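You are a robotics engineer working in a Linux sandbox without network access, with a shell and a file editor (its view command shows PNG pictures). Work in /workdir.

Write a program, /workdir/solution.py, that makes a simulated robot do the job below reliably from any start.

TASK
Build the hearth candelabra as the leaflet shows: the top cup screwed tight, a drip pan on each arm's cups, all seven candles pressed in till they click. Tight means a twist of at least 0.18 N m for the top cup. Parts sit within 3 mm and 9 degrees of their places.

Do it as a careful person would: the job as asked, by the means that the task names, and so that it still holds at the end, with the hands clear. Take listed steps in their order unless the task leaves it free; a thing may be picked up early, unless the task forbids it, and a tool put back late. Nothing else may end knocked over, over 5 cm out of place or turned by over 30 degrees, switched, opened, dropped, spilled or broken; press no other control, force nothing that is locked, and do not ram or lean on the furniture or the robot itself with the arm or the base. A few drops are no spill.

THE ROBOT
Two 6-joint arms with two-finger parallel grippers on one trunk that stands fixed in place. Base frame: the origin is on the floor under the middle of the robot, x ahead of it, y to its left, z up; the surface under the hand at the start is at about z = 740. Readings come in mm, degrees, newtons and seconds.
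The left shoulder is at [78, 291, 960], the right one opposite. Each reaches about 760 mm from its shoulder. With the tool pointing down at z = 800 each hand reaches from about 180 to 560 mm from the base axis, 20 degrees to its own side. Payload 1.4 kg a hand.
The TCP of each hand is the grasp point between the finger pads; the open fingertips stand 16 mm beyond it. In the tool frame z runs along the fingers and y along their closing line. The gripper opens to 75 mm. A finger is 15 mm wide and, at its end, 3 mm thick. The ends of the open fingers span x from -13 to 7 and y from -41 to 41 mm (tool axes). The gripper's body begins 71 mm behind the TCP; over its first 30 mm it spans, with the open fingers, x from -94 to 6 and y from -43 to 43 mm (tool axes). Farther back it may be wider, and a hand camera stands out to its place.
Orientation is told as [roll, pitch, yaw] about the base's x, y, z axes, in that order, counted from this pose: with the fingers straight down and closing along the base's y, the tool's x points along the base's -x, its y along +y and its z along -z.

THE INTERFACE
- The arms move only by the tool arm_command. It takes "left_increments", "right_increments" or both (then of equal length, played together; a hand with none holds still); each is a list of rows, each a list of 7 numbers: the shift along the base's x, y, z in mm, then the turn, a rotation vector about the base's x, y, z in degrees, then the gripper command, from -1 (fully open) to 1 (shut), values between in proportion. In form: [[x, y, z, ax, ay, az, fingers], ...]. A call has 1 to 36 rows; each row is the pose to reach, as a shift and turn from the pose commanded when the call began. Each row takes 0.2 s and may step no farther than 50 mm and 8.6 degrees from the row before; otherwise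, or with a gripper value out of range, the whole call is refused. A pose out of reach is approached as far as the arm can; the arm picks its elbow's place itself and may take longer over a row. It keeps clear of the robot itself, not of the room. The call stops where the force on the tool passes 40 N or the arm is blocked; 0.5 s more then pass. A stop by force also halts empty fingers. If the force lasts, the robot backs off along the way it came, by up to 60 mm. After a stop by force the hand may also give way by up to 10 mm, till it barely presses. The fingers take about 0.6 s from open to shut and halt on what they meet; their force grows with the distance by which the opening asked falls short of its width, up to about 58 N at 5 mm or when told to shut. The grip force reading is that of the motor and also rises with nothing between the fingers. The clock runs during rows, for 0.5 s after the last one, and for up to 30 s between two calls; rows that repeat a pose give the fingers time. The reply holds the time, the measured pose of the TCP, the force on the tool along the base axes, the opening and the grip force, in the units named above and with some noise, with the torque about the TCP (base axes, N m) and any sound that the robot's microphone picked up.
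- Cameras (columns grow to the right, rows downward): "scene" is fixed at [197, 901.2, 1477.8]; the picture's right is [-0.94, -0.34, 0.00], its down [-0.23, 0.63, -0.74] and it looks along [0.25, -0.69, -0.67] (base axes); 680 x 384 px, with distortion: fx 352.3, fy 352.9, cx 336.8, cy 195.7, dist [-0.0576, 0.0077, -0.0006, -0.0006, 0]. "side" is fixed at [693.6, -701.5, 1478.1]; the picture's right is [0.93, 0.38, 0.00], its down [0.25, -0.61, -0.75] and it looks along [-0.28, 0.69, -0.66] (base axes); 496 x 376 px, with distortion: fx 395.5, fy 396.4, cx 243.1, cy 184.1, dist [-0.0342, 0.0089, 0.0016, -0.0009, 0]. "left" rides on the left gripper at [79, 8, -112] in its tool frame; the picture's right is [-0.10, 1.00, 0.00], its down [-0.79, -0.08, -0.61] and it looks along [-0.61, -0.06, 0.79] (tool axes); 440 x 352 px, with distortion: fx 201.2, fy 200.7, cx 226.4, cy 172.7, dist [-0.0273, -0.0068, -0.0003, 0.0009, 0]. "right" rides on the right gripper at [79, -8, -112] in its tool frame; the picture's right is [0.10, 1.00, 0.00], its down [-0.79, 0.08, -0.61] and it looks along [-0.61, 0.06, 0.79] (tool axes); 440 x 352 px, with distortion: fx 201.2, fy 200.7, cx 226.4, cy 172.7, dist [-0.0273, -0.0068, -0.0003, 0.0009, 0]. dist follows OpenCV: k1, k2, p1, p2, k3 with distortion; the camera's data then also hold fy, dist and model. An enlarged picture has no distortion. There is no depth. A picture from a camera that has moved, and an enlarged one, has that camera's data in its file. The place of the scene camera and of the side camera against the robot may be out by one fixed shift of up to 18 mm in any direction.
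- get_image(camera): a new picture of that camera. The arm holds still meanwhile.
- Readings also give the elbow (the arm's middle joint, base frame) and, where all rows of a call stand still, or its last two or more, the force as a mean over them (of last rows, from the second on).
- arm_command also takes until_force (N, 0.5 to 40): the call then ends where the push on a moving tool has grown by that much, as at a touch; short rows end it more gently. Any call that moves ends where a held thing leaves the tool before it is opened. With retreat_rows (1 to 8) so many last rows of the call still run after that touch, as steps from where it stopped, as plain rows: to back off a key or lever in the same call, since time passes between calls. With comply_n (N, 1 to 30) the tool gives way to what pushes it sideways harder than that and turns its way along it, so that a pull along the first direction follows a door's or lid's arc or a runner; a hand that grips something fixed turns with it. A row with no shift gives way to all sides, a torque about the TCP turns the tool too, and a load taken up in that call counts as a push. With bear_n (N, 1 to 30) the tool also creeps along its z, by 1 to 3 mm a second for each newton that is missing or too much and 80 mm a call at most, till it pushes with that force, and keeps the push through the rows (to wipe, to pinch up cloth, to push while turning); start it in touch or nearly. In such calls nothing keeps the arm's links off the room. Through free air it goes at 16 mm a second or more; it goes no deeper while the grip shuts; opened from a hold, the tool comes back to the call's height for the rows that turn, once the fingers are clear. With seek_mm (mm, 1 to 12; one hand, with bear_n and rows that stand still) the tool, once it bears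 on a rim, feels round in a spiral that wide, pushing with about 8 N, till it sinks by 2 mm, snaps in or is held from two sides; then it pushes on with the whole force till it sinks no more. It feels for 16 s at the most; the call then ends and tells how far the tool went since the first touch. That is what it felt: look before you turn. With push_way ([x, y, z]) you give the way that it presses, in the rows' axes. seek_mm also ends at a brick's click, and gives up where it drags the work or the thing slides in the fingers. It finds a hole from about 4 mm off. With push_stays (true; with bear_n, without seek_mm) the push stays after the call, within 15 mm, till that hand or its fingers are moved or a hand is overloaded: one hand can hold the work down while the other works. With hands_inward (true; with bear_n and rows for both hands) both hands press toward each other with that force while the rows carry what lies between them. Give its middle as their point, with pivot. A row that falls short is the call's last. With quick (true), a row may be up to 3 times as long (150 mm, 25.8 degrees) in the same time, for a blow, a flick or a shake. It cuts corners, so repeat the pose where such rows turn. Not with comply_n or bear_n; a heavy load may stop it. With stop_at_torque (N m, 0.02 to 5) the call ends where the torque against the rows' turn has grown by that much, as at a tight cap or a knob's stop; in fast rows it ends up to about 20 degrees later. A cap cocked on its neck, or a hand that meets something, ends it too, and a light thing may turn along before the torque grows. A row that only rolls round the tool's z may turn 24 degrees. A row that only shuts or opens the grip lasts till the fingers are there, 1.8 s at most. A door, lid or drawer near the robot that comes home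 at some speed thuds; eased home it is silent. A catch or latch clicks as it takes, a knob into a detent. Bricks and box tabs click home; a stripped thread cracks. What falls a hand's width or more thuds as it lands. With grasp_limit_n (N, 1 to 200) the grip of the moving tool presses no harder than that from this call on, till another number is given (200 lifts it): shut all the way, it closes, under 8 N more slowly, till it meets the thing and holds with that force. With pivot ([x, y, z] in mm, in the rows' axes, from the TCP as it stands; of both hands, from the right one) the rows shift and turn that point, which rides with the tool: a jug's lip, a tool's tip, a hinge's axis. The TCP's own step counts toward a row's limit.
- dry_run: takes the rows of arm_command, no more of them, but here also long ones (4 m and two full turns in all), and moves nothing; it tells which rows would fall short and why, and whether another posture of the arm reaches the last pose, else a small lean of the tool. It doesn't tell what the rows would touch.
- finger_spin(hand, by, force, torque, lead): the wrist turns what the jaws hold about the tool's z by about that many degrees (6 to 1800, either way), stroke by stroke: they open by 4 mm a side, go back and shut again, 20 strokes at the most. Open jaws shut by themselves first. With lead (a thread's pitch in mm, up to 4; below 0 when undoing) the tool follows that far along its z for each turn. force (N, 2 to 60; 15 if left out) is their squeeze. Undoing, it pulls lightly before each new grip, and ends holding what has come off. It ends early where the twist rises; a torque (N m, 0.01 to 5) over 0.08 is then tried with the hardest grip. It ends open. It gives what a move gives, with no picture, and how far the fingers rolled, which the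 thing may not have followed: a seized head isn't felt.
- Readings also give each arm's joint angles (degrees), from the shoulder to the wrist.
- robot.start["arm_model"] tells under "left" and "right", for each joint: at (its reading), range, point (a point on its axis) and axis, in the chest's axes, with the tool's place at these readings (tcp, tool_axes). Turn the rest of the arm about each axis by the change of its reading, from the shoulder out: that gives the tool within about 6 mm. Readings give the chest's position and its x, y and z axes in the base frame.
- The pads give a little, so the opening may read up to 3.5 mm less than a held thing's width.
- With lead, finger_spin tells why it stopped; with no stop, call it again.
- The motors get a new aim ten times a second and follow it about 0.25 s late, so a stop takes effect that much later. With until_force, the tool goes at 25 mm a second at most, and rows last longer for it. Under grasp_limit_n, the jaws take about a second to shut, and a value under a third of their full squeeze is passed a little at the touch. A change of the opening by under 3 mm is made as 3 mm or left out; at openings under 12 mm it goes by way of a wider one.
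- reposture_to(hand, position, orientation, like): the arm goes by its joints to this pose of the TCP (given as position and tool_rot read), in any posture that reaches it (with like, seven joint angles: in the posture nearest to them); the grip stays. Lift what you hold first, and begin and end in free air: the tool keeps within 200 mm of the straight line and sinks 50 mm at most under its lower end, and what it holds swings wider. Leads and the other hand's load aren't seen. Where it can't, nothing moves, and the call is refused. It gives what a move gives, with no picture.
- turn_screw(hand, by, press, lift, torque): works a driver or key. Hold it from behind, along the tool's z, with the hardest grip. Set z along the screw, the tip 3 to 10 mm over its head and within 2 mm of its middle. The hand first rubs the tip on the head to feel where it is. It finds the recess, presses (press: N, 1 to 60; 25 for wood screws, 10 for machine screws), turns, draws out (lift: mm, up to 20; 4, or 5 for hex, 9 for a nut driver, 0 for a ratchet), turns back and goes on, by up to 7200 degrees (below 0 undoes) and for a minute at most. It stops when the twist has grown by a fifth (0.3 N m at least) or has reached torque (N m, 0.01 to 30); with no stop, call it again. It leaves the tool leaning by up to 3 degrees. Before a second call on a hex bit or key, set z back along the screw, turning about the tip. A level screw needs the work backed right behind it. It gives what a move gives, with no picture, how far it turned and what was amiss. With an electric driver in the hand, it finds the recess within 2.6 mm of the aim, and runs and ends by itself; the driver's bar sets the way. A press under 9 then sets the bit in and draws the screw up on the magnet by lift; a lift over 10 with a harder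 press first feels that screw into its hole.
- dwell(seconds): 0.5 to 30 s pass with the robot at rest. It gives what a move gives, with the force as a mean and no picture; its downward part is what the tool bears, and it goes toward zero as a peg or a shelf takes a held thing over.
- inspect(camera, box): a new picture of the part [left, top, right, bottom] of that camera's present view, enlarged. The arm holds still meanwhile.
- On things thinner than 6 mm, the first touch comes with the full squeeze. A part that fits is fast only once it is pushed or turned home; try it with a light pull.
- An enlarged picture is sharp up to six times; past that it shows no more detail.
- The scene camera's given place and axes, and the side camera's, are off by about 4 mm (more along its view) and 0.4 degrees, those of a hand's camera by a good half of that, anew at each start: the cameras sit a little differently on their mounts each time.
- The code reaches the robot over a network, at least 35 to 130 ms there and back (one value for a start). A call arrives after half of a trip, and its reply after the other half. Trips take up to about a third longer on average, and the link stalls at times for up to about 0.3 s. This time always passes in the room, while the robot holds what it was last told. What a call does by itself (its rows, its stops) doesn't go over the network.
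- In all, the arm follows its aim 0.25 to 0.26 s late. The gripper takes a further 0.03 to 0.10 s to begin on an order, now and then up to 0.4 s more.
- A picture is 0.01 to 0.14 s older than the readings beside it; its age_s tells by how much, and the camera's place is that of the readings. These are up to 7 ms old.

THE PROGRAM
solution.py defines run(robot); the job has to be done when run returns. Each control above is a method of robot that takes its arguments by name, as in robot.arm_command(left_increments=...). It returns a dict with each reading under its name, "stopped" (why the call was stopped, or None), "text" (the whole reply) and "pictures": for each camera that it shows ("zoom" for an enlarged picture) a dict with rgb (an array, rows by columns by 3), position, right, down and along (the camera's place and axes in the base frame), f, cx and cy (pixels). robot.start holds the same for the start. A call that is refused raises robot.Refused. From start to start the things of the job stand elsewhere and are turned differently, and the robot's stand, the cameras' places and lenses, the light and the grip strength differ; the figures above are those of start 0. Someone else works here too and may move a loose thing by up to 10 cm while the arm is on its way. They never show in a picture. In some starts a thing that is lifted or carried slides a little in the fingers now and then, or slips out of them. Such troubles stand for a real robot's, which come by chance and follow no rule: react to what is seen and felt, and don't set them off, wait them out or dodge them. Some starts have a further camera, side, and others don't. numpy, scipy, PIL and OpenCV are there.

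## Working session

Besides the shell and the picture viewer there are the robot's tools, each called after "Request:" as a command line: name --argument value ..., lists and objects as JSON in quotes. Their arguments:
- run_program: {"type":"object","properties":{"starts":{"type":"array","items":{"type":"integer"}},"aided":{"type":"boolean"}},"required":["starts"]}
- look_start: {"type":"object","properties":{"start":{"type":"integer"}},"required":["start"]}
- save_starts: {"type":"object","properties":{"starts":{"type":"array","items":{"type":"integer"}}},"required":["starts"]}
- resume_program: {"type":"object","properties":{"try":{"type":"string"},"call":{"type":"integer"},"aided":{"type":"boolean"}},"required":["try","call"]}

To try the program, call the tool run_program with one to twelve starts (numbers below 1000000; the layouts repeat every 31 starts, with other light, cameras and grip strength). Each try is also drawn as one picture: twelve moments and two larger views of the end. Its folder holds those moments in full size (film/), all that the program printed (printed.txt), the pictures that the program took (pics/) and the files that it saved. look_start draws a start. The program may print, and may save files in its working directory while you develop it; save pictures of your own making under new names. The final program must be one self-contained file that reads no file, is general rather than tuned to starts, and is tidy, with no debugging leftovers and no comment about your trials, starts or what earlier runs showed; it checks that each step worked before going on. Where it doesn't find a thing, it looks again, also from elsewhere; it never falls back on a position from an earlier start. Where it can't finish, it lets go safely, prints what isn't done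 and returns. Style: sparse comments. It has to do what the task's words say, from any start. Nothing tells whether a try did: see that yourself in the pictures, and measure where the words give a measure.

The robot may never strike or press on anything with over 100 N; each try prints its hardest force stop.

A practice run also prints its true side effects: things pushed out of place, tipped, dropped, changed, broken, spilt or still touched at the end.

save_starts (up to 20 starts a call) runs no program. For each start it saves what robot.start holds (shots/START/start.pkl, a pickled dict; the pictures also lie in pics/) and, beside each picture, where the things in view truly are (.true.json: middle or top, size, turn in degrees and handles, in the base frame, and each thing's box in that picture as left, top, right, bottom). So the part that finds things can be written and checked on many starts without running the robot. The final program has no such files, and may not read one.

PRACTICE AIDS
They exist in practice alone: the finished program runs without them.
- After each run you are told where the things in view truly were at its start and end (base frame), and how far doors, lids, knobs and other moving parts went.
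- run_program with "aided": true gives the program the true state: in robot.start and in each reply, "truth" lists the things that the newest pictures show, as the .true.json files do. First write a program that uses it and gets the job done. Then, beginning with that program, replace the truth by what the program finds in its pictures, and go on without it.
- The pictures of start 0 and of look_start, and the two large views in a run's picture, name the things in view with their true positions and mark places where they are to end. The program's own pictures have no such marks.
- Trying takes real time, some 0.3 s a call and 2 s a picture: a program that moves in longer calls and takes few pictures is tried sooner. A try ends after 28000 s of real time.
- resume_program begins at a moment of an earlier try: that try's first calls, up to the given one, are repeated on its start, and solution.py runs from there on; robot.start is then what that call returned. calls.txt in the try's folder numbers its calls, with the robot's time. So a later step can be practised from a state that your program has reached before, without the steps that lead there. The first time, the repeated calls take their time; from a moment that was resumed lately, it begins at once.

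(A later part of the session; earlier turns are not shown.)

```bash
cd /workdir && cat src/k_stage.py src/j_handle.py
```

```text
# ---------------------------------------------------------------- the leaflet's design

Seat = collections.namedtuple("Seat", "name kind holder x z yaw mouth tolerance")


def leaflet():
    """The seats in the order of the steps. A part's underside meets its holder at the height `mouth`."""
    seats, z = [], ROSETTE_TOP
    for n, arm in enumerate(ARMS):
        seats += [Seat(f"sleeve {n + 1}", SLEEVE, FOOT, 0, z, 0, ROD_TOP, 2.0),
                  Seat(arm.name, arm, FOOT, 0, z + SLEEVE_HEIGHT, 60 * n, ROD_TOP, 1.2)]
        z += SLEEVE_HEIGHT + HUB_HEIGHT
    ends = [(arm, end * ARM_SPANS[arm.name]) for arm in ARMS for end in (-1, 1)]
    return [*seats, Seat("top cup", CUP, FOOT, 0, z, 0, ROD_TOP, 0.6),
            *(Seat(f"drip pan on the {arm.name}", PAN, arm, x, FLANGE_TOP, 0, SOCKET_TOP, 0.8) for arm, x in ends),
            *(Seat(f"candle on the {arm.name}", CANDLE, arm, x, SOCKET_FLOOR, 0, SOCKET_TOP, 1.2) for arm, x in ends),
            Seat("candle in the top cup", CANDLE, CUP, 0, CUP_FLOOR, 0, CUP_TOP, 1.2)]


SEATS = leaflet()


def place_of(seat):
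    return pose((seat.x, 0, seat.z)) @ spun(seat.yaw)


def ghosts_at(site):
    """The finished candelabra with its foot at a pose."""
    frames, ghosts = {FOOT: site}, [Thing(FOOT, site)]
    for seat in SEATS:
        frames[seat.kind] = frames[seat.holder] @ place_of(seat)
        ghosts.append(Thing(seat.kind, frames[seat.kind]))
    return ghosts


# ---------------------------------------------------------------- making room on the table

@contextlib.contextmanager
def supposing(thing, T):
    before = thing.T, thing.parent
    thing.T, thing.parent = T, None
    try:
        yield
    finally:
        thing.T, thing.parent = before


def shadow(*things):
    """Points that fill what the things cover when seen from above."""
    return np.concatenate([apply(t.pose, t.kind.middle + k * (t.kind.skin[::3] - t.kind.middle))[:, :2]
                           for t in things for k in (1, 0.6, 0.25)])


def gap_between(things, others):
    return cKDTree(shadow(*others)).query(shadow(*things))[0].min()


def spans(points):
    """How far points lie from the left and from the right shoulder's axis."""
    return np.array([np.linalg.norm(points[..., :2] - shoulder(side)[:2], axis=-1) for side in SIDE])


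def table_target(kind, T, lean=0.0):
    """Where a part can't be set down level, it may be let go while it still leans by so much."""
    tilts = np.unique(np.linspace(-lean, lean, 7))
    places = T @ kind.spins @ pose((0, 0, 0), about("y", tilts))[:, None]
    places = raised(places, TABLE - apply(places, kind.skin)[..., 2].min(-1))
    return Target(None, places, T[2, 3] + 30, np.abs(tilts)[:, None] / 8)


def stops_for(bench, thing, ghosts, tilt):
    """Free places on the table, as poses and targets, the handiest first."""
    kind = thing.kind
    taken = cKDTree(shadow(*(t for t in [*bench.things, *ghosts] if t is not thing)))
    spots = np.array([(x, y, TABLE) for x in range(240, 521, 20) for y in range(-600, 601, 20)], float)
    room, reach = taken.query(spots[:, :2])[0] - min(kind.radius, 45), spans(spots)
    costs = (np.abs(reach - 340).min(0) + 0.15 * np.linalg.norm(spots - thing.middle, axis=1)
             + 2 * np.maximum(70 - room, 0))
    chosen, lean = [], 16 * (tilt == 0 and not thing.upright and kind is not CANDLE)
    if kind is PAN and thing.parent in bench.hands:
        lean = 45
    for k in np.argsort(costs):
        if room[k] < 20 or any(np.linalg.norm(spots[k] - c) < 55 for c in chosen) or not bench.on_table(spots[k], 45):
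            continue
        chosen.append(spots[k])
        out = bearing(spots[k] - shoulder(list(SIDE)[reach[:, k].argmin()]))
        for yaw in (0, 180, 40, -40, 140, -140, 90, -90) if tilt == 90 else (0,) if kind.round else (0, 30, -30, 60, -60, 90):
            T = resting(kind, pose(spots[k], about("z", out + yaw) @ about("y", tilt)) @ pose(-kind.middle))
            points = shadow(Thing(kind, T))
            if taken.query(points)[0].min() > 20 and bench.on_table(points, 15):
                yield T, table_target(kind, T, lean)
        if len(chosen) == 16:
            return


def next_stop(bench, thing, is_good, ghosts):
    """The first of at most two stops on the table that bring a thing to a good place; None if there is none."""
    last = []
    for T, stop in stops_for(bench, thing, ghosts, 0):
        with supposing(thing, T):
            if not is_good():
                continue
        if bench.plan(thing, stop, slack=np.inf):
            return stop
        last.append(stop)
        if len(last) == 8:
            break
    for T, stop in stops_for(bench, thing, ghosts, 90 if not thing.upright else 0) if last else ():
        if bench.plan(thing, stop, slack=np.inf):
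            with supposing(thing, T):
                if any(bench.plan(thing, second, slack=np.inf) for second in last[:3]):
                    return stop
    return None


def loose_parts(bench):
    return [t for t in bench.things if t.parent is None and t.kind not in (FOOT, RACK)]


def stays_handy(bench, thing, ghosts):
    """Whether a thing can still be taken with room to spare when the candelabra has been built so far."""
    ghosts = [g for g in ghosts if g.kind is not CANDLE and (g.kind is not PAN or thing.kind is PAN)]
    others = [t for t in loose_parts(bench) + bench.of(FOOT) if t is not thing]
    free, hemmed = bench.plan(thing, None, (), others), bench.plan(thing, None, ghosts, others)
    return gap_between([thing], ghosts) > 12 and (not free or bool(hemmed) and hemmed.merit > min(free.merit - 0.6, -1.2))


def drags(bench, pan, ghosts):
    """Ways for the shut fingertips to pull a pan by its hole to where it can be taken, as (merit, hand, tool poses)."""
    taken = cKDTree(shadow(*(t for t in [*bench.things, *ghosts] if t is not pan)))
    start, space = vec(*pan.middle[:2], TABLE), bench.space([pan])
    yaw, lean, roll = np.array(list(itertools.product((-30, 0, 30), range(20, 61, 10), range(-90, 91, 30)))).T
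    for steps, angle in itertools.product((2, 4, 6, 8), range(0, 360, 30)):
        track = start + 30 * np.arange(steps + 1)[:, None] * heading(angle)
        if taken.query(track[1:, :2])[0].min() < 38 or not bench.on_table(track[-1], 45):
            continue
        with supposing(pan, pose(track[-1])):
            plan = bench.plan(pan, ghosts=ghosts)
        for hand in bench.hands if plan else ():
            out = bearing(track - shoulder(hand.side))[:, None]
            poses = tool_pose(track[:, None], out + yaw, lean) @ spun(roll) @ pose((0, 0, -13))
            poses = raised(poses, lacking(hand, poses, 0))
            merits = np.min([bench.merits(hand, T, 25, 0, space) for T in poses], 0)
            merits -= (lean / 50) ** 2 + pan.failures_with(hand, poses[0])
            if merits.max() > -np.inf:
                yield merits.max() + plan.merit - steps / 8, hand, poses[:, merits.argmax()]


def drag(bench, pan, ghosts):
    """Pulls a pan that neither hand can take to a better place; False if there is no way to."""
    _, hand, poses = max(drags(bench, pan, ghosts), key=lambda way: way[0], default=(0, None, None))
    if hand is None:
        return False
    say("DRAG", pan.middle, poses[-1, :3, 3], hand.side, _, poses[0, :3, :3].ravel())
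    before = pan.pose
    approach(bench, hand, pan, poses[0], 35, 0.0)
    if apart(before, pan.pose) > 12:
        raise Trouble("the drip pan has moved")
    poses = shifted(poses, (pan.pose - before)[:3, 3])
    hand.reach(raised(poses[0], 20), 3)
    hand.slide(raised(poses[0], -5), 3)
    before = hand.pose
    hand.follow([q for a, b in zip(poses, poses[1:]) for q in between(hand.joints(a), hand.joints(b), 6)], push=2.0)
    bench.attach(pan, shifted(pan.pose, 0.92 * (hand.pose - before)[:3, 3] * [1, 1, 0]))
    leave(bench, hand, pan)
    return True


def make_room(bench, ghosts):
    """Moves the parts that are out of reach, or that the candelabra would hem in, as far as they can be moved now."""
    for pan in [t for t in loose_parts(bench) if t.kind is PAN]:
        if not bench.plan(pan, without=loose_parts(bench) + bench.of(FOOT), slack=np.inf):
            drag(bench, pan, ghosts)
    for _ in range(12):
        stops = ((thing, next_stop(bench, thing, functools.partial(stays_handy, bench, thing, ghosts), ghosts))
                 for thing in loose_parts(bench) if not stays_handy(bench, thing, ghosts))
        thing, stop = next(((thing, stop) for thing, stop in stops if stop), (None, None))
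        if stop is None:
            return
        move(bench, thing, stop)


def clear_way(bench, thing, ghosts):
    """Moves one of the loose things that keep both hands from a part; False if that doesn't help."""
    in_way = [t for t in bench.things if t is not thing and t.seat is None and t.kind not in (FOOT, RACK)
              and gap_between([t], [thing]) < 250]
    best = bench.plan(thing, without=in_way)

    def opens(without):
        plan = bench.plan(thing, without=without)
        return plan is not None and plan.merit > best.merit - 0.8

    if best is None:
        return False
    for t in sorted(in_way, key=lambda t: -gap_between([t], [thing])):
        if opens([other for other in in_way if other is not t]):
            in_way.remove(t)
    for t in in_way:
        rest = [other for other in in_way if other is not t]
        stop = next_stop(bench, t, lambda: opens(rest) and stays_handy(bench, t, ghosts), ghosts)
        if stop:
            move(bench, t, stop)
            return True
    return False


# ---------------------------------------------------------------- a site for the foot

SCREWING_REACH = 400.0


def strain(hand, points):
    """What the least lean costs with which a hand gets at each of some points."""
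    leans = np.arange(0, 76, 5)
    T = tool_pose(points[..., None, :], bearing(points - shoulder(hand.side))[..., None], leans)
    return np.where(joint_margin(hand.joints(T)) > 8, (leans / 30) ** 2, 9).min(-1)


def site_cost(bench, site, others):
    """How ill a pose of the foot suits both arms and the things on the table; `others` maps them to their shadows."""
    star, rack = ghosts_at(site), bench.of(RACK)[0]
    candles = np.array([g.T[:3, 3] for g in star if g.kind is CANDLE])
    reach = spans(site[:3, 3])
    threading = reach[sum(spans(t.middle) for t in others if t.kind in ARMS).argmin()]
    cost = (max(reach.min() - 380, 0) / 20) ** 2 + (max(threading - 400, 0) / 20) ** 2
    cost += (np.maximum(260 - candles[:, 0], 0) ** 2).sum() / 35 ** 2
    strains = np.array([strain(hand, np.r_[[rack.middle], candles] + 105 * UP) for hand in bench.hands])
    direct, handed = np.maximum(strains[:, :1], strains[:, 1:]).min(0), strains[:, 1:].min(0) + 3
    cost += 0.4 * np.minimum(direct, handed).sum()
    outline = shadow(*(g for g in star if g.kind is not CANDLE))[::5]
    for thing, points in others.items():
        gap = points.query(outline)[0].min()
        if thing is rack:
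            cost += (max(90 - gap, 0) / 25) ** 2 + 100 * (gap < 15)
        else:
            cost += np.clip((40 - gap) / 25, 0, 1) * (1.5 if thing.kind in ARMS else 0.5)
    return cost


def sites(bench):
    """Poses for the foot within good reach of both arms, the best first."""
    foot = bench.of(FOOT)[0]
    others = {t: cKDTree(shadow(t)) for t in loose_parts(bench) + bench.of(RACK)}
    spots = [p for p in itertools.product(range(290, 431, 15), range(-120, 181, 20), [TABLE]) if bench.on_table(p, 73)]
    options = [(1.0, pose(p) @ spun(yaw)) for p in spots for yaw in range(0, 180, 15)]
    options += [(0.0, foot.pose @ spun(yaw)) for yaw in (0, 60, 120)]
    options = [(cost + site_cost(bench, T, others), T) for cost, T in options
               if spans(T[:3, 3]).min() < SCREWING_REACH]
    say("SITES", [(round(float(c), 1), T[:2, 3], round(bearing(T[:3, 0]))) for c, T in sorted(options, key=lambda option: option[0])[:3]])
    return [T for _, T in sorted(options, key=lambda option: option[0])]


def place_foot(bench):
    """Clears a site and puts the foot there, with its x axis along the long arm to come."""
    foot = bench.of(FOOT)[0]
    for site in sites(bench)[:40]:
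        ghosts, target = ghosts_at(site), table_target(FOOT, site)
        in_way = [t for t in loose_parts(bench) if gap_between([t], ghosts[:1]) < 15]
        stays = apart(site, foot.pose) < 0.1
        if not stays and not (bench.plan(foot, target, without=in_way, slack=np.inf)
                              and all(bench.plan(t, slack=np.inf) for t in in_way)):
            continue
        make_room(bench, ghosts)
        if not stays:
            if any(gap_between([t], ghosts[:1]) < 10 for t in loose_parts(bench)):
                continue
            move(bench, foot, target)
        foot.T = foot.T @ spun(60 * round(wrap(bearing(site[:3, 0]) - bearing(foot.pose[:3, 0])) / 60))
        foot.home = True
        make_room(bench, ghosts_at(foot.pose))
        return
    raise Trouble("there is no place for the foot")
# ---------------------------------------------------------------- taking and putting down

def unsettled(thing):
    """The doubts to allow when a thing isn't quite where it is expected; a round one can't show the foot's turn."""
    root = thing.root
    if root.kind is FOOT and thing.kind not in ARMS:
        return {root: SHIFTED * [1, 1, 0, 0, 0, 0]}
    return {root: JOLTED if root.kind.round else SHIFTED}


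def approach(bench, hand, thing, T, rise, opening):
    """Brings a hand over the pose in which it is to take a thing, and looks closely at that from there."""
    thing.tries.append((hand, T[:3, :3]))
    bench.park(bench.other(hand))
    hand.opening = opening
    bench.travel(hand, raised(T, rise))
    bench.belief.doubt(thing.root, ON_TABLE * [0.2, 0.2, 0, 0, 0, 0.3], 1.0)
    if not bench.measure(hand, thing, unsettled(thing)):
        if thing.seat is None and not any(t.seat for t in bench.things if t.root is thing):
            bench.forget(thing)
        raise Trouble(f"the {thing.kind.name} isn't where it was")


def grip(bench, thing, plan):
    hand, width, name = plan.hand, plan.grasp.width, thing.kind.name
    hold, rise = inv(thing.pose @ plan.spin) @ plan.take, hover_over(thing, plan.take)
    approach(bench, hand, thing, plan.take, rise, width + plan.grasp.room)
    T = thing.pose @ plan.spin @ hold
    if apart(T, plan.take) > 12 or np.linalg.norm(twist_to(T, np.zeros(3), plan.take)[3:]) > 8:
        raise Trouble(f"the {name} has moved")
    hand.reach(raised(T, rise - 8), 3)
    hand.reach(T, 2, 4)
    hand.fingers(0, grasp_limit_n=200)
    if not width - 5 < hand.width < width + 3:
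        hand.fingers(width + plan.grasp.room)
        raise Trouble(f"the {name} isn't in the fingers")
    thing.origin = None if thing.parent else thing.pose
    bench.attach(thing, thing.pose @ plan.spin, hand, IN_HAND)
    thing.T[1, 3] -= apply(thing.T, thing.kind.middle)[1]
    hand.held, hand.held_width, hand.heard = thing, width, ""


def pick(bench, thing, plan):
    grip(bench, thing, plan)
    thing.seat = None
    plan.hand.slide(raised(plan.hand.pose, 40), 5)
    bench.measure(plan.hand, thing, {thing: SLID})


def carry(bench, hand, target):
    """Takes the held thing to hover over the place that suits the hand best, and gives that place."""
    thing = hand.held
    merits = bench.puts(hand, target, inv(thing.T), hand.held_width, bench.space())
    if merits.max() == -np.inf:
        raise Trouble(f"the {thing.kind.name} can't be put down as it is held")
    place = target.places[merits.argmax()]
    bench.travel(hand, target.frame @ at_height(place, target.hover) @ inv(thing.T))
    return place


def look_at_held(bench, hand):
    """Measures how the held thing sits now: it may have slid in the fingers, or swung between them."""
    thing = hand.held
    bench.belief.doubt(thing, IN_HAND / 3, 1.0)
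    return any(bench.measure(hand, thing, {thing: loose}, least=least) for loose, least in ((SLID, 0.55), (SWUNG, 0.45)))


def let_go(bench, hand, T, parent=None, sigma=ON_TABLE):
    thing, hand.held = hand.held, None
    bench.attach(thing, T, parent, sigma)
    hand.send([hand.q] * 3)
    hand.fingers(hand.held_width + FINGER_ROOM)


def set_down(bench, hand, target):
    thing = hand.held
    place = carry(bench, hand, target)
    look_at_held(bench, hand)
    hand.reach(raised(place, 12) @ inv(thing.T), 2.5)
    down = raised(place, -1.5) @ inv(thing.T)
    hand.slide(down, 3)
    if apart(hand.pose, down) > 3:
        hand.settle(down, 3, 2)
    let_go(bench, hand, resting(thing.kind, thing.pose))
    leave(bench, hand, thing)


def leave(bench, hand, thing):
    hand.slide(raised(hand.pose, hover_over(thing, hand.pose)))
    if not bench.measure(hand, thing, unsettled(thing)):
        bench.forget(thing)
        raise Trouble(f"the {thing.kind.name} isn't where it was put")


def move(bench, thing, target):
    plan = bench.plan(thing, target)
    if plan is None:
        raise Trouble(f"the {thing.kind.name} can't be moved")
    say("MOVE", thing.kind.name, thing.middle, "to", target.places[0, :3, 3], plan.hand.side, plan.merit, plan.grasp.cost)
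    pick(bench, thing, plan)
    set_down(bench, plan.hand, target)
    thing.tries.clear()
```

```bash
cd /workdir && cat src/h_bench.py exp/dev_base.py
```

```text
# ---------------------------------------------------------------- what is on the table, and how to get at it

# Doubts about a pose: three shifts and three turns, in the axes of what it rests on.
ON_TABLE = vec(10, 10, 0.15, 0.1, 0.1, 5)
IN_HAND = vec(2, 0.5, 2, 1.5, 3, 1.5)
SEATED = vec(0.5, 0.5, 0.5, 1.2, 1.2, 2)
SHIFTED = vec(12, 12, 0, 0, 0, 10)
JOLTED = vec(12, 12, 4, 8, 8, 10)
MOVED = vec(40, 40, 0, 0, 0, 15)
SLID = vec(7, 0.5, 7, 4, 10, 4)
SWUNG = vec(1.5, 0.5, 1.5, 1, 28, 1)
PERCHED = vec(1, 1, 15, 3, 3, 4)

Plan = collections.namedtuple("Plan", "merit hand grasp spin take")


class Target:
    """Poses, on a holder or on the table, where a thing may be let go; it comes down to them from the height `hover`."""

    def __init__(self, holder, places, hover, costs=0.0, push=0.0):
        self.holder, self.hover, self.push = holder, hover, push
        self.costs = np.broadcast_to(costs, places.shape[:-2]).ravel()
        self.places = places.reshape(-1, 4, 4)

    @property
    def frame(self):
        return self.holder.pose if self.holder else np.eye(4)


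def at_height(T, z):
    return raised(T, z - T[2, 3])


def hover_over(thing, T):
    """How far above a grasp the fingertips are clear of the thing."""
    return np.maximum(apply(thing.pose, thing.kind.skin)[:, 2].max() - T[..., 2, 3] + 24, 40)


def lacking(hand, poses, opening):
    """How far tool poses have to be raised for the fingertips to clear the table."""
    tips = apply(poses, gripper_spheres(hand.side, round(opening))[:12, :3])
    return np.maximum(TABLE + 2.5 - tips[..., 2].min(-1), 0)


def resting(kind, T):
    """The pose in which a part comes to rest on the table when it is let go at T."""
    axis = T[:3, 2]
    level = UP * np.sign(axis[2]) if abs(axis[2]) > 0.7 or 90 not in kind.tilts else unit(axis * [1, 1, 0])
    T = displaced(T, kind.middle, np.r_[0, 0, 0, rotvec_of(align(axis, level))])
    return raised(T, TABLE - apply(T, kind.skin)[:, 2].min())


def against(frame, other, point):
    """How the errors of each block move a point of one frame against another frame."""
    return frame.errors(point) + [(block, -J) for block, J in other.errors(point)]


class Bench:
    """Both hands and what is known of the things on the table."""

    def __init__(self, robot):
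        self.belief = Belief()
        self.hands = [Hand(robot, self.belief, side) for side in SIDE]
        self.things, self.lost, self.walls, self.table_edges = [], [], [], None

    def add(self, kind, T, parent=None, sigma=ON_TABLE):
        thing = Thing(kind)
        self.attach(thing, T, parent, sigma)
        thing.tries = next((t.tries for t in self.lost[::-1] if t.kind is kind and apart(t.pose, T) < 30), [])
        self.things.append(thing)
        return thing

    def attach(self, thing, T, parent=None, sigma=ON_TABLE):
        thing.T, thing.parent = T if parent is None else inv(parent.pose) @ T, parent
        self.belief.doubt(thing, sigma)

    def forget(self, thing):
        self.things = [t for t in self.things if t is not thing and t.root is not thing]
        self.lost += [thing] * bool(thing.tries and thing.parent is None)

    def of(self, kind):
        return [t for t in self.things if t.kind is kind]

    def missing(self):
        return {kind for kind, count in INVENTORY.items() if len(self.of(kind)) < count}

    def other(self, hand):
        return self.hands[hand is self.hands[0]]

    def space(self, without=(), other=None, ghosts=()):
        extra = list(self.walls)
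        if other:
            balls = other.spheres(other.q, other.width)
            balls = np.r_[balls[balls[:, 3] > 20], [[*apply(other.pose, (-35, 0, -35)), 68]]]
            extra += [(pose(b[:3]), vec(0, 0, b[3]), b[3]) for b in balls]
        return Space([t for t in self.things if t.parent not in self.hands and t not in without] + list(ghosts), extra)

    def on_table(self, points, margin):
        return (np.asarray(points)[..., :2] @ self.table_edges[:, :2].T + self.table_edges[:, 2]).max() < -margin

    # -- seeing

    def blockers(self, hand, pic, thing=None):
        near = [t for t in self.things if t is not thing and pic.sees(apply(t.pose, t.kind.skin), -20).any()]
        return [(gripper_solids(round(hand.width)), hand.pose)] + [(t.kind.solids, t.pose) for t in near]

    def believe(self, pic, terms, T, pivot, fit):
        ray = apply(T, pivot) - pic.eye
        floor = np.diag(vec(0.1, 0.1, 0.1, 0.25, 0.25, 0.25) ** 2)
        floor[:3, :3] += np.outer(ray, ray) * max(0.003, 0.9 / fit.count) ** 2
        information = np.linalg.solve(np.eye(6) + fit.information @ floor, fit.information)
        return self.belief.update(terms, twist_to(T, pivot, fit.T), information, gate=45)

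    def sight(self, hand, thing, solids, skin, loose):
        """Fits a thing to a close picture of a piece of its skin; gives the support and a call that takes the fit in."""
        T, pivot = thing.pose, (skin.min(0) + skin.max(0)) / 2
        terms = against(thing, hand.camera, apply(T, pivot))
        spread = self.belief.spread(terms) + sum(J * loose.get(block, 0) ** 2 @ J.T for block, J in terms)
        pic = hand.zoom(apply(T, skin), 3 + 2 * deviation(spread))
        if pic is None:
            return 0.0, None
        fit = locate(pic, solids, T, pivot, spread, self.blockers(hand, pic, thing) + [PLATE], thing.kind.round)
        return fit.support, functools.partial(self.believe, pic, terms, T, pivot, fit)

    def measure(self, hand, thing, loose=None, around=None, least=0.45):
        """Looks closely at a thing, or at the piece of it round a point of its own; False if it isn't there.

        After a poor fit it looks again, with the doubts of `loose` about blocks that may have moved."""
        model = thing.kind.core if thing is hand.held else thing.kind
        skin = model.skin if around is None else model.skin[np.linalg.norm(model.skin - around, axis=1) < 45]
        support, accept = self.sight(hand, thing, model.solids, skin, {})
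        if support > 0.62:
            if accept():
                return True
            support = 0.0
        if accept and loose:
            better, accept_better = self.sight(hand, thing, model.solids, skin, loose)
            if better > max(support, least) + 0.06:
                for block, sigma in loose.items():
                    self.belief.doubt(block, sigma, 1.0)
                return accept_better()
        return support > least and accept()

    def loosen(self):
        """Adds some doubt to all that is known, so that a wrong fit can be outweighed."""
        for hand in self.hands:
            self.belief.doubt(hand.offsets, 0.3, 1.0)
            self.belief.doubt(hand.base, vec(2, 2, 2, 0.1, 0.1, 0.1), 1.0)
        for thing in self.things:
            if thing.parent is None:
                self.belief.doubt(thing, vec(3, 3, 0, 0, 0, 1), 1.0)

    def calibrate(self, hand):
        """Finds the camera's place on the gripper from the outline of the open fingers."""
        T, pivot = hand.pose, vec(0, 0, 0)
        terms = against(hand, hand.camera, T[:3, 3])
        pic = hand.zoom(apply(T, [(6, -42, 16), (6, 42, 16), (6, -50, -25), (6, 50, -25)]), 4)
        fit = locate(pic, gripper_solids(75), T, pivot, self.belief.spread(terms))
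        return fit.support > 0.5 and self.believe(pic, terms, T, pivot, fit)

    # -- moving

    def is_free(self, hand, T, margin):
        q = hand.joints(T)
        return joint_margin(q) > 1 and self.space(other=self.other(hand)).clearance(hand.spheres(q, 75)) > margin

    def travel(self, hand, T, margin=25.0):
        goal = hand.joints(T)
        if joint_margin(goal) < 0:
            raise Trouble("a pose is out of reach")
        for room in (margin, margin / 2):
            nodes = route(hand, goal, self.space(other=self.other(hand)), room)
            if nodes is not None:
                break
        else:
            raise Trouble("there is no free way")
        path = []
        for a, b in zip(nodes, nodes[1:]):
            steps = between(a, b, 30)
            path += [(a + steps[0]) / 2] + steps[:-1] + [b + (a - b) / len(steps) * k for k in (0.5, 0.15, 0)]
        hand.bias *= 0.5
        hand.follow(path)
        hand.resync()

    def park(self, hand):
        T = tool_pose((250, 520 * SIDE[hand.side], TABLE + 250), 35 * SIDE[hand.side], 15)
        if apart(hand.pose, T) > 40:
            self.travel(hand, T)

    # -- planning

    def merits(self, hand, poses, rises, opening, space):
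        """How good each tool pose is to come down to from so far above; zero at best."""
        q = hand.joints(raised(poses[:, None], np.reshape(rises, (-1, 1)) * [0, 0.5, 1]))
        margin, merits = joint_margin(q).min(1), np.full(len(poses), -np.inf)
        k = np.flatnonzero(margin > 3)
        if len(k):
            gap = space.clearance(hand.spheres(q[k], opening)).min(1)
            merit = np.minimum(margin[k] / 12, 1) + 2 * np.sqrt(np.clip(gap / 10, 0, 1)) - 3
            merits[k] = np.where(gap > 2.5, merit - np.abs(q[k, 0, 4:]) @ [0.003, 0.001], -np.inf)
        return merits

    def takes(self, hand, thing, grasp, space):
        """The tool's poses for a grasp at each spin of the part, kept clear of the table, and their merits."""
        opening, skin = grasp.width + grasp.room, apply(thing.pose, thing.kind.skin)
        poses = thing.pose @ thing.kind.spins @ grasp.skew @ grasp.pose
        lacks = lacking(hand, poses, opening)
        poses, rises = raised(poses, lacks), hover_over(thing, poses)
        merits = self.merits(hand, poses, rises, opening, space) - thing.failures_with(hand, poses)
        merits -= 2 * hidden((raised(poses, rises) @ hand.camera.T)[:, :3, 3], skin[skin[:, 0].argmin()], *PLATE)
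        return poses, np.where(lacks < 5, merits, -np.inf)

    def puts(self, hand, target, grip, width, space):
        poses = target.frame @ target.places @ grip
        rises = target.hover - target.places[:, 2, 3]
        merits = self.merits(hand, poses, rises, width + FINGER_ROOM, space) - target.costs
        k = np.flatnonzero(merits > -np.inf)
        if target.push and len(k):
            q = hand.joints(poses[k])
            q += hand.droop(q, target.push)
            room = np.minimum(Space([]).clearance(hand.spheres(q, width)), 4 * joint_margin(q))
            merits[k] -= np.clip(2 - room / 10, 0, 3)
        return merits

    def plan(self, thing, target=None, ghosts=(), without=(), slack=0.3):
        """The best way to take a thing, so that it can be let down at the target if there is one; or None."""
        best = Plan(-np.inf, None, None, None, None)
        here, there = self.space(without, ghosts=ghosts), self.space([thing, *without], ghosts=ghosts)
        for grasp, hand in itertools.product(thing.kind.grasps, self.hands):
            if best.hand and best.merit > -grasp.cost - slack:
                break
            poses, merits = self.takes(hand, thing, grasp, here)
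            k = merits.argmax()
            merit, spin = merits[k] - grasp.cost, thing.kind.spins[k] @ grasp.skew
            if target and merit > best.merit:
                merit += self.puts(hand, target, inv(thing.pose @ spin) @ poses[k], grasp.width, there).max()
            if merit > best.merit:
                best = Plan(merit, hand, grasp, spin, poses[k])
        return best if best.hand else None
import pickle, traceback, time, io, os
import warnings; warnings.simplefilter('ignore')
np.set_printoptions(precision=2, suppress=True, linewidth=170)
class Rec:
    """Logs calls."""
    def __init__(s, robot):
        s.r=robot; s.start=robot.start; s.Refused=robot.Refused; s.calls=[]; s.notes=[]; s.n=0; s.truth=robot.start.get('truth'); s.fits=[]; s.t=robot.start.get('t',0)
    def __getattr__(s, name):
        if name.startswith('__'): raise AttributeError(name)
        def call(**k):
            s.n+=1
            r=getattr(s.r,name)(**k)
            if r.get('truth'): s.truth=r['truth']
            s.t=r.get('t',s.t)
            s.calls.append((s.n,name,k,{a:({c:{x:y for x,y in p.items() if x!='rgb'} for c,p in b.items()} if a=='pictures' and b else b) for a,b in r.items()}))
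            if r.get('stopped'): say('STOP',name,r['stopped'])
            snd=[l for l in r.get('text','').split('\n') if 'sound' in l.lower() or 'heard' in l.lower()]
            if snd: say('SOUND',snd)
            return r
        return call
REC=None
def say(*a):
    REC.notes.append(f'[{REC.n} {REC.t:.0f}s] '+' '.join(('%.2f'%x if isinstance(x,float) else str(x)) for x in a))
_locate=locate
def locate(pic,solids,T,pivot,spread,blockers=(),is_round=False,reach=np.inf):
    f=_locate(pic,solids,T,pivot,spread,blockers,is_round,reach)
    name=next((k.name for k in globals().values() if isinstance(k,Kind) and k.solids is solids),None) or next((k.name+'*'*(k.core.solids is solids) for k in ARMS if k.solids is solids or k.core.solids is solids),'gripper')
    d=twist_to(T,pivot,f.T)
    if reach==np.inf: say('  fit',name,'sup %.2f n %d'%(f.support,f.count),'d',d.round(1),'sd',np.sqrt(spread.diagonal()).round(1))
    REC.fits.append(dict(n=REC.n,name=name,cam=pic.T.copy(),T0=T.copy(),T=f.T.copy(),support=f.support,pivot=pivot,spread=spread,blockers=[(next((k.name for k in KINDS_ALL if k.solids is s),None) or ('g',round(2*abs(s[1].corners[0,1]))),w.copy()) for s,w in blockers if s is not PLATE[0]]))
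    return f
KINDS_ALL=[k for k in list(globals().values()) if isinstance(k,Kind)]+ARMS
_upd=Belief.update
def upd(s,*a,**k):
    ok=_upd(s,*a,**k)
    if not ok: say('  GATED')
    return ok
Belief.update=upd
class Pk(pickle.Pickler):
    def persistent_id(s,o):
        if isinstance(o,Rec): return 'robot'
        if isinstance(o,Kind): return 'kind:'+o.name
        if isinstance(o,Seat): return 'seat:%d'%[x is o for x in SEATS].index(True)
        if isinstance(o,type) and o.__name__ in globals() and globals()[o.__name__] is o and o.__module__==Kind.__module__: return 'class:'+o.__name__
    def reducer_override(s,o):
        if type(o).__module__==Kind.__module__ and not isinstance(o,type) and hasattr(o,'__dict__') and not callable(o):
            return object.__new__,(type(o),),o.__dict__
        return NotImplemented
class Upk(pickle.Unpickler):
    def persistent_load(s,k):
        if k=='robot': return REC
        if k.startswith('seat:'): return SEATS[int(k[5:])]
        if k.startswith('kind:'): return next(x for x in KINDS_ALL if x.name==k[5:])
        return globals()[k[6:]]
def snap(b,tag=''):
    with open(f'snap_{REC.n}.pkl','wb') as f: Pk(f).dump(b)
    say('SNAP',REC.n,tag)
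def unsnap(path):
    b=Upk(open(path,'rb')).load(); REC.n=int(path.split('_')[-1][:-4]); return b
def from_truth(b,start):
    import json,glob
    seen={}
    for f in glob.glob(f'/workdir/shots/{start%31}/pics/*.true.json'):
        for t in json.load(open(f))['things']: seen[(t['name'],tuple(t['centre']))]=t
    K={'candelabra foot':FOOT,'brass sleeve':SLEEVE,'drip pan':PAN,'top cup':CUP,'long iron arm':ARMS[0],'medium iron arm':ARMS[1],'short iron arm':ARMS[2]}
    cs=[]
    for t in seen.values():
        x,y,z=t['centre']; R=about('z',t['yaw'])
        if t['name']=='top cup': R=R@about('y',90); b.add(CUP,pose(vec(x,y,TABLE+15.7)-R[:,2]*20.5,R))
        elif t['name'] in K: b.add(K[t['name']],pose((x,y,TABLE),R))
        elif t['name']=='dinner candle': cs.append((vec(x,y,TABLE),R))
    p,R=max(cs,key=lambda c:c[0][1]); rack=b.add(RACK,pose(p,R)@pose((78,26,0)))
    e=pickle.load(open('/workdir/tmp/edges.pkl','rb'))[start%31]; b.table_edges=np.array([[-1,0,e[0]+3],[0,-1,e[1]+10],[0,1,-e[2]+10]],float)
    for h in RACK_HOLES[:7]: b.add(CANDLE,rack.T@pose(h),rack,SEATED)
def of(b,kind): return [t for t in b.things if t.kind is kind]
def err(h,T): return twist_to(T,np.zeros(3),h.pose).round(1)
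def force(h): return np.array(h.reply[h.side+'_contact_force'])
def truth(name): return [(t['centre'],t['yaw'],t['tilt']) for t in REC.truth if t['name']==name] if isinstance(REC.truth,list) else [(t['centre'],t['yaw'],t['tilt']) for t in REC.truth['things'] if t['name']==name]
job=run
def main(robot): job(robot)
def run(robot):
    global REC
    REC=Rec(robot); t0=time.time()
    try: main(REC)
    except Exception: say(traceback.format_exc()[-900:]); print(REC.notes[-1][-500:])
    finally:
        open('notes.txt','w').write('\n'.join(REC.notes)+'\n'); pickle.dump((REC.calls,REC.fits),open('log.pkl','wb')); print('calls',REC.n,'real',int(time.time()-t0),'cpu',int(time.process_time()))

def at(b,kind,x,y): return min(of(b,kind),key=lambda t:np.hypot(t.middle[0]-x,t.middle[1]-y))
def shot(robot,name=None,P=None,span=110,cam='side',start=0):
    if P is None: robot.get_image(camera=cam)
    else:
        pic=Picture(pickle.load(open(f'/workdir/shots/{start}/start.pkl','rb'))['pictures'][cam]); u=pic.project(np.array(P,float)); s=span*pic.scale(np.array(P,float))
        robot.inspect(camera=cam,box=[float(v) for v in (u[0]-s,u[1]-s*.75,u[0]+s,u[1]+s*.75)])
    if name: say('TRUTH',name,truth(name))
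def traced(cls,*names):
    for name in names:
        def wrap_(f,name=name):
            def g(s,*a,**k):
                r=f(s,*a,**k)
                T=next((x for x in a if isinstance(x,np.ndarray) and x.shape==(4,4)),None); h=s if isinstance(s,Hand) else next((x for x in a if isinstance(x,Hand)),None)
                say('   ',name,h.side[0] if h else '',*([T[:3,3].round(0),'err',err(h,T),'F',force(h).round(0)] if T is not None and h else [x for x in a if isinstance(x,(int,float))]),*(['w',h.width] if name=='fingers' else []))
                return r
            return g
        setattr(cls,name,wrap_(getattr(cls,name)))
traced(Hand,"slide","settle","fingers","resync"); traced(Bench,'travel')
```

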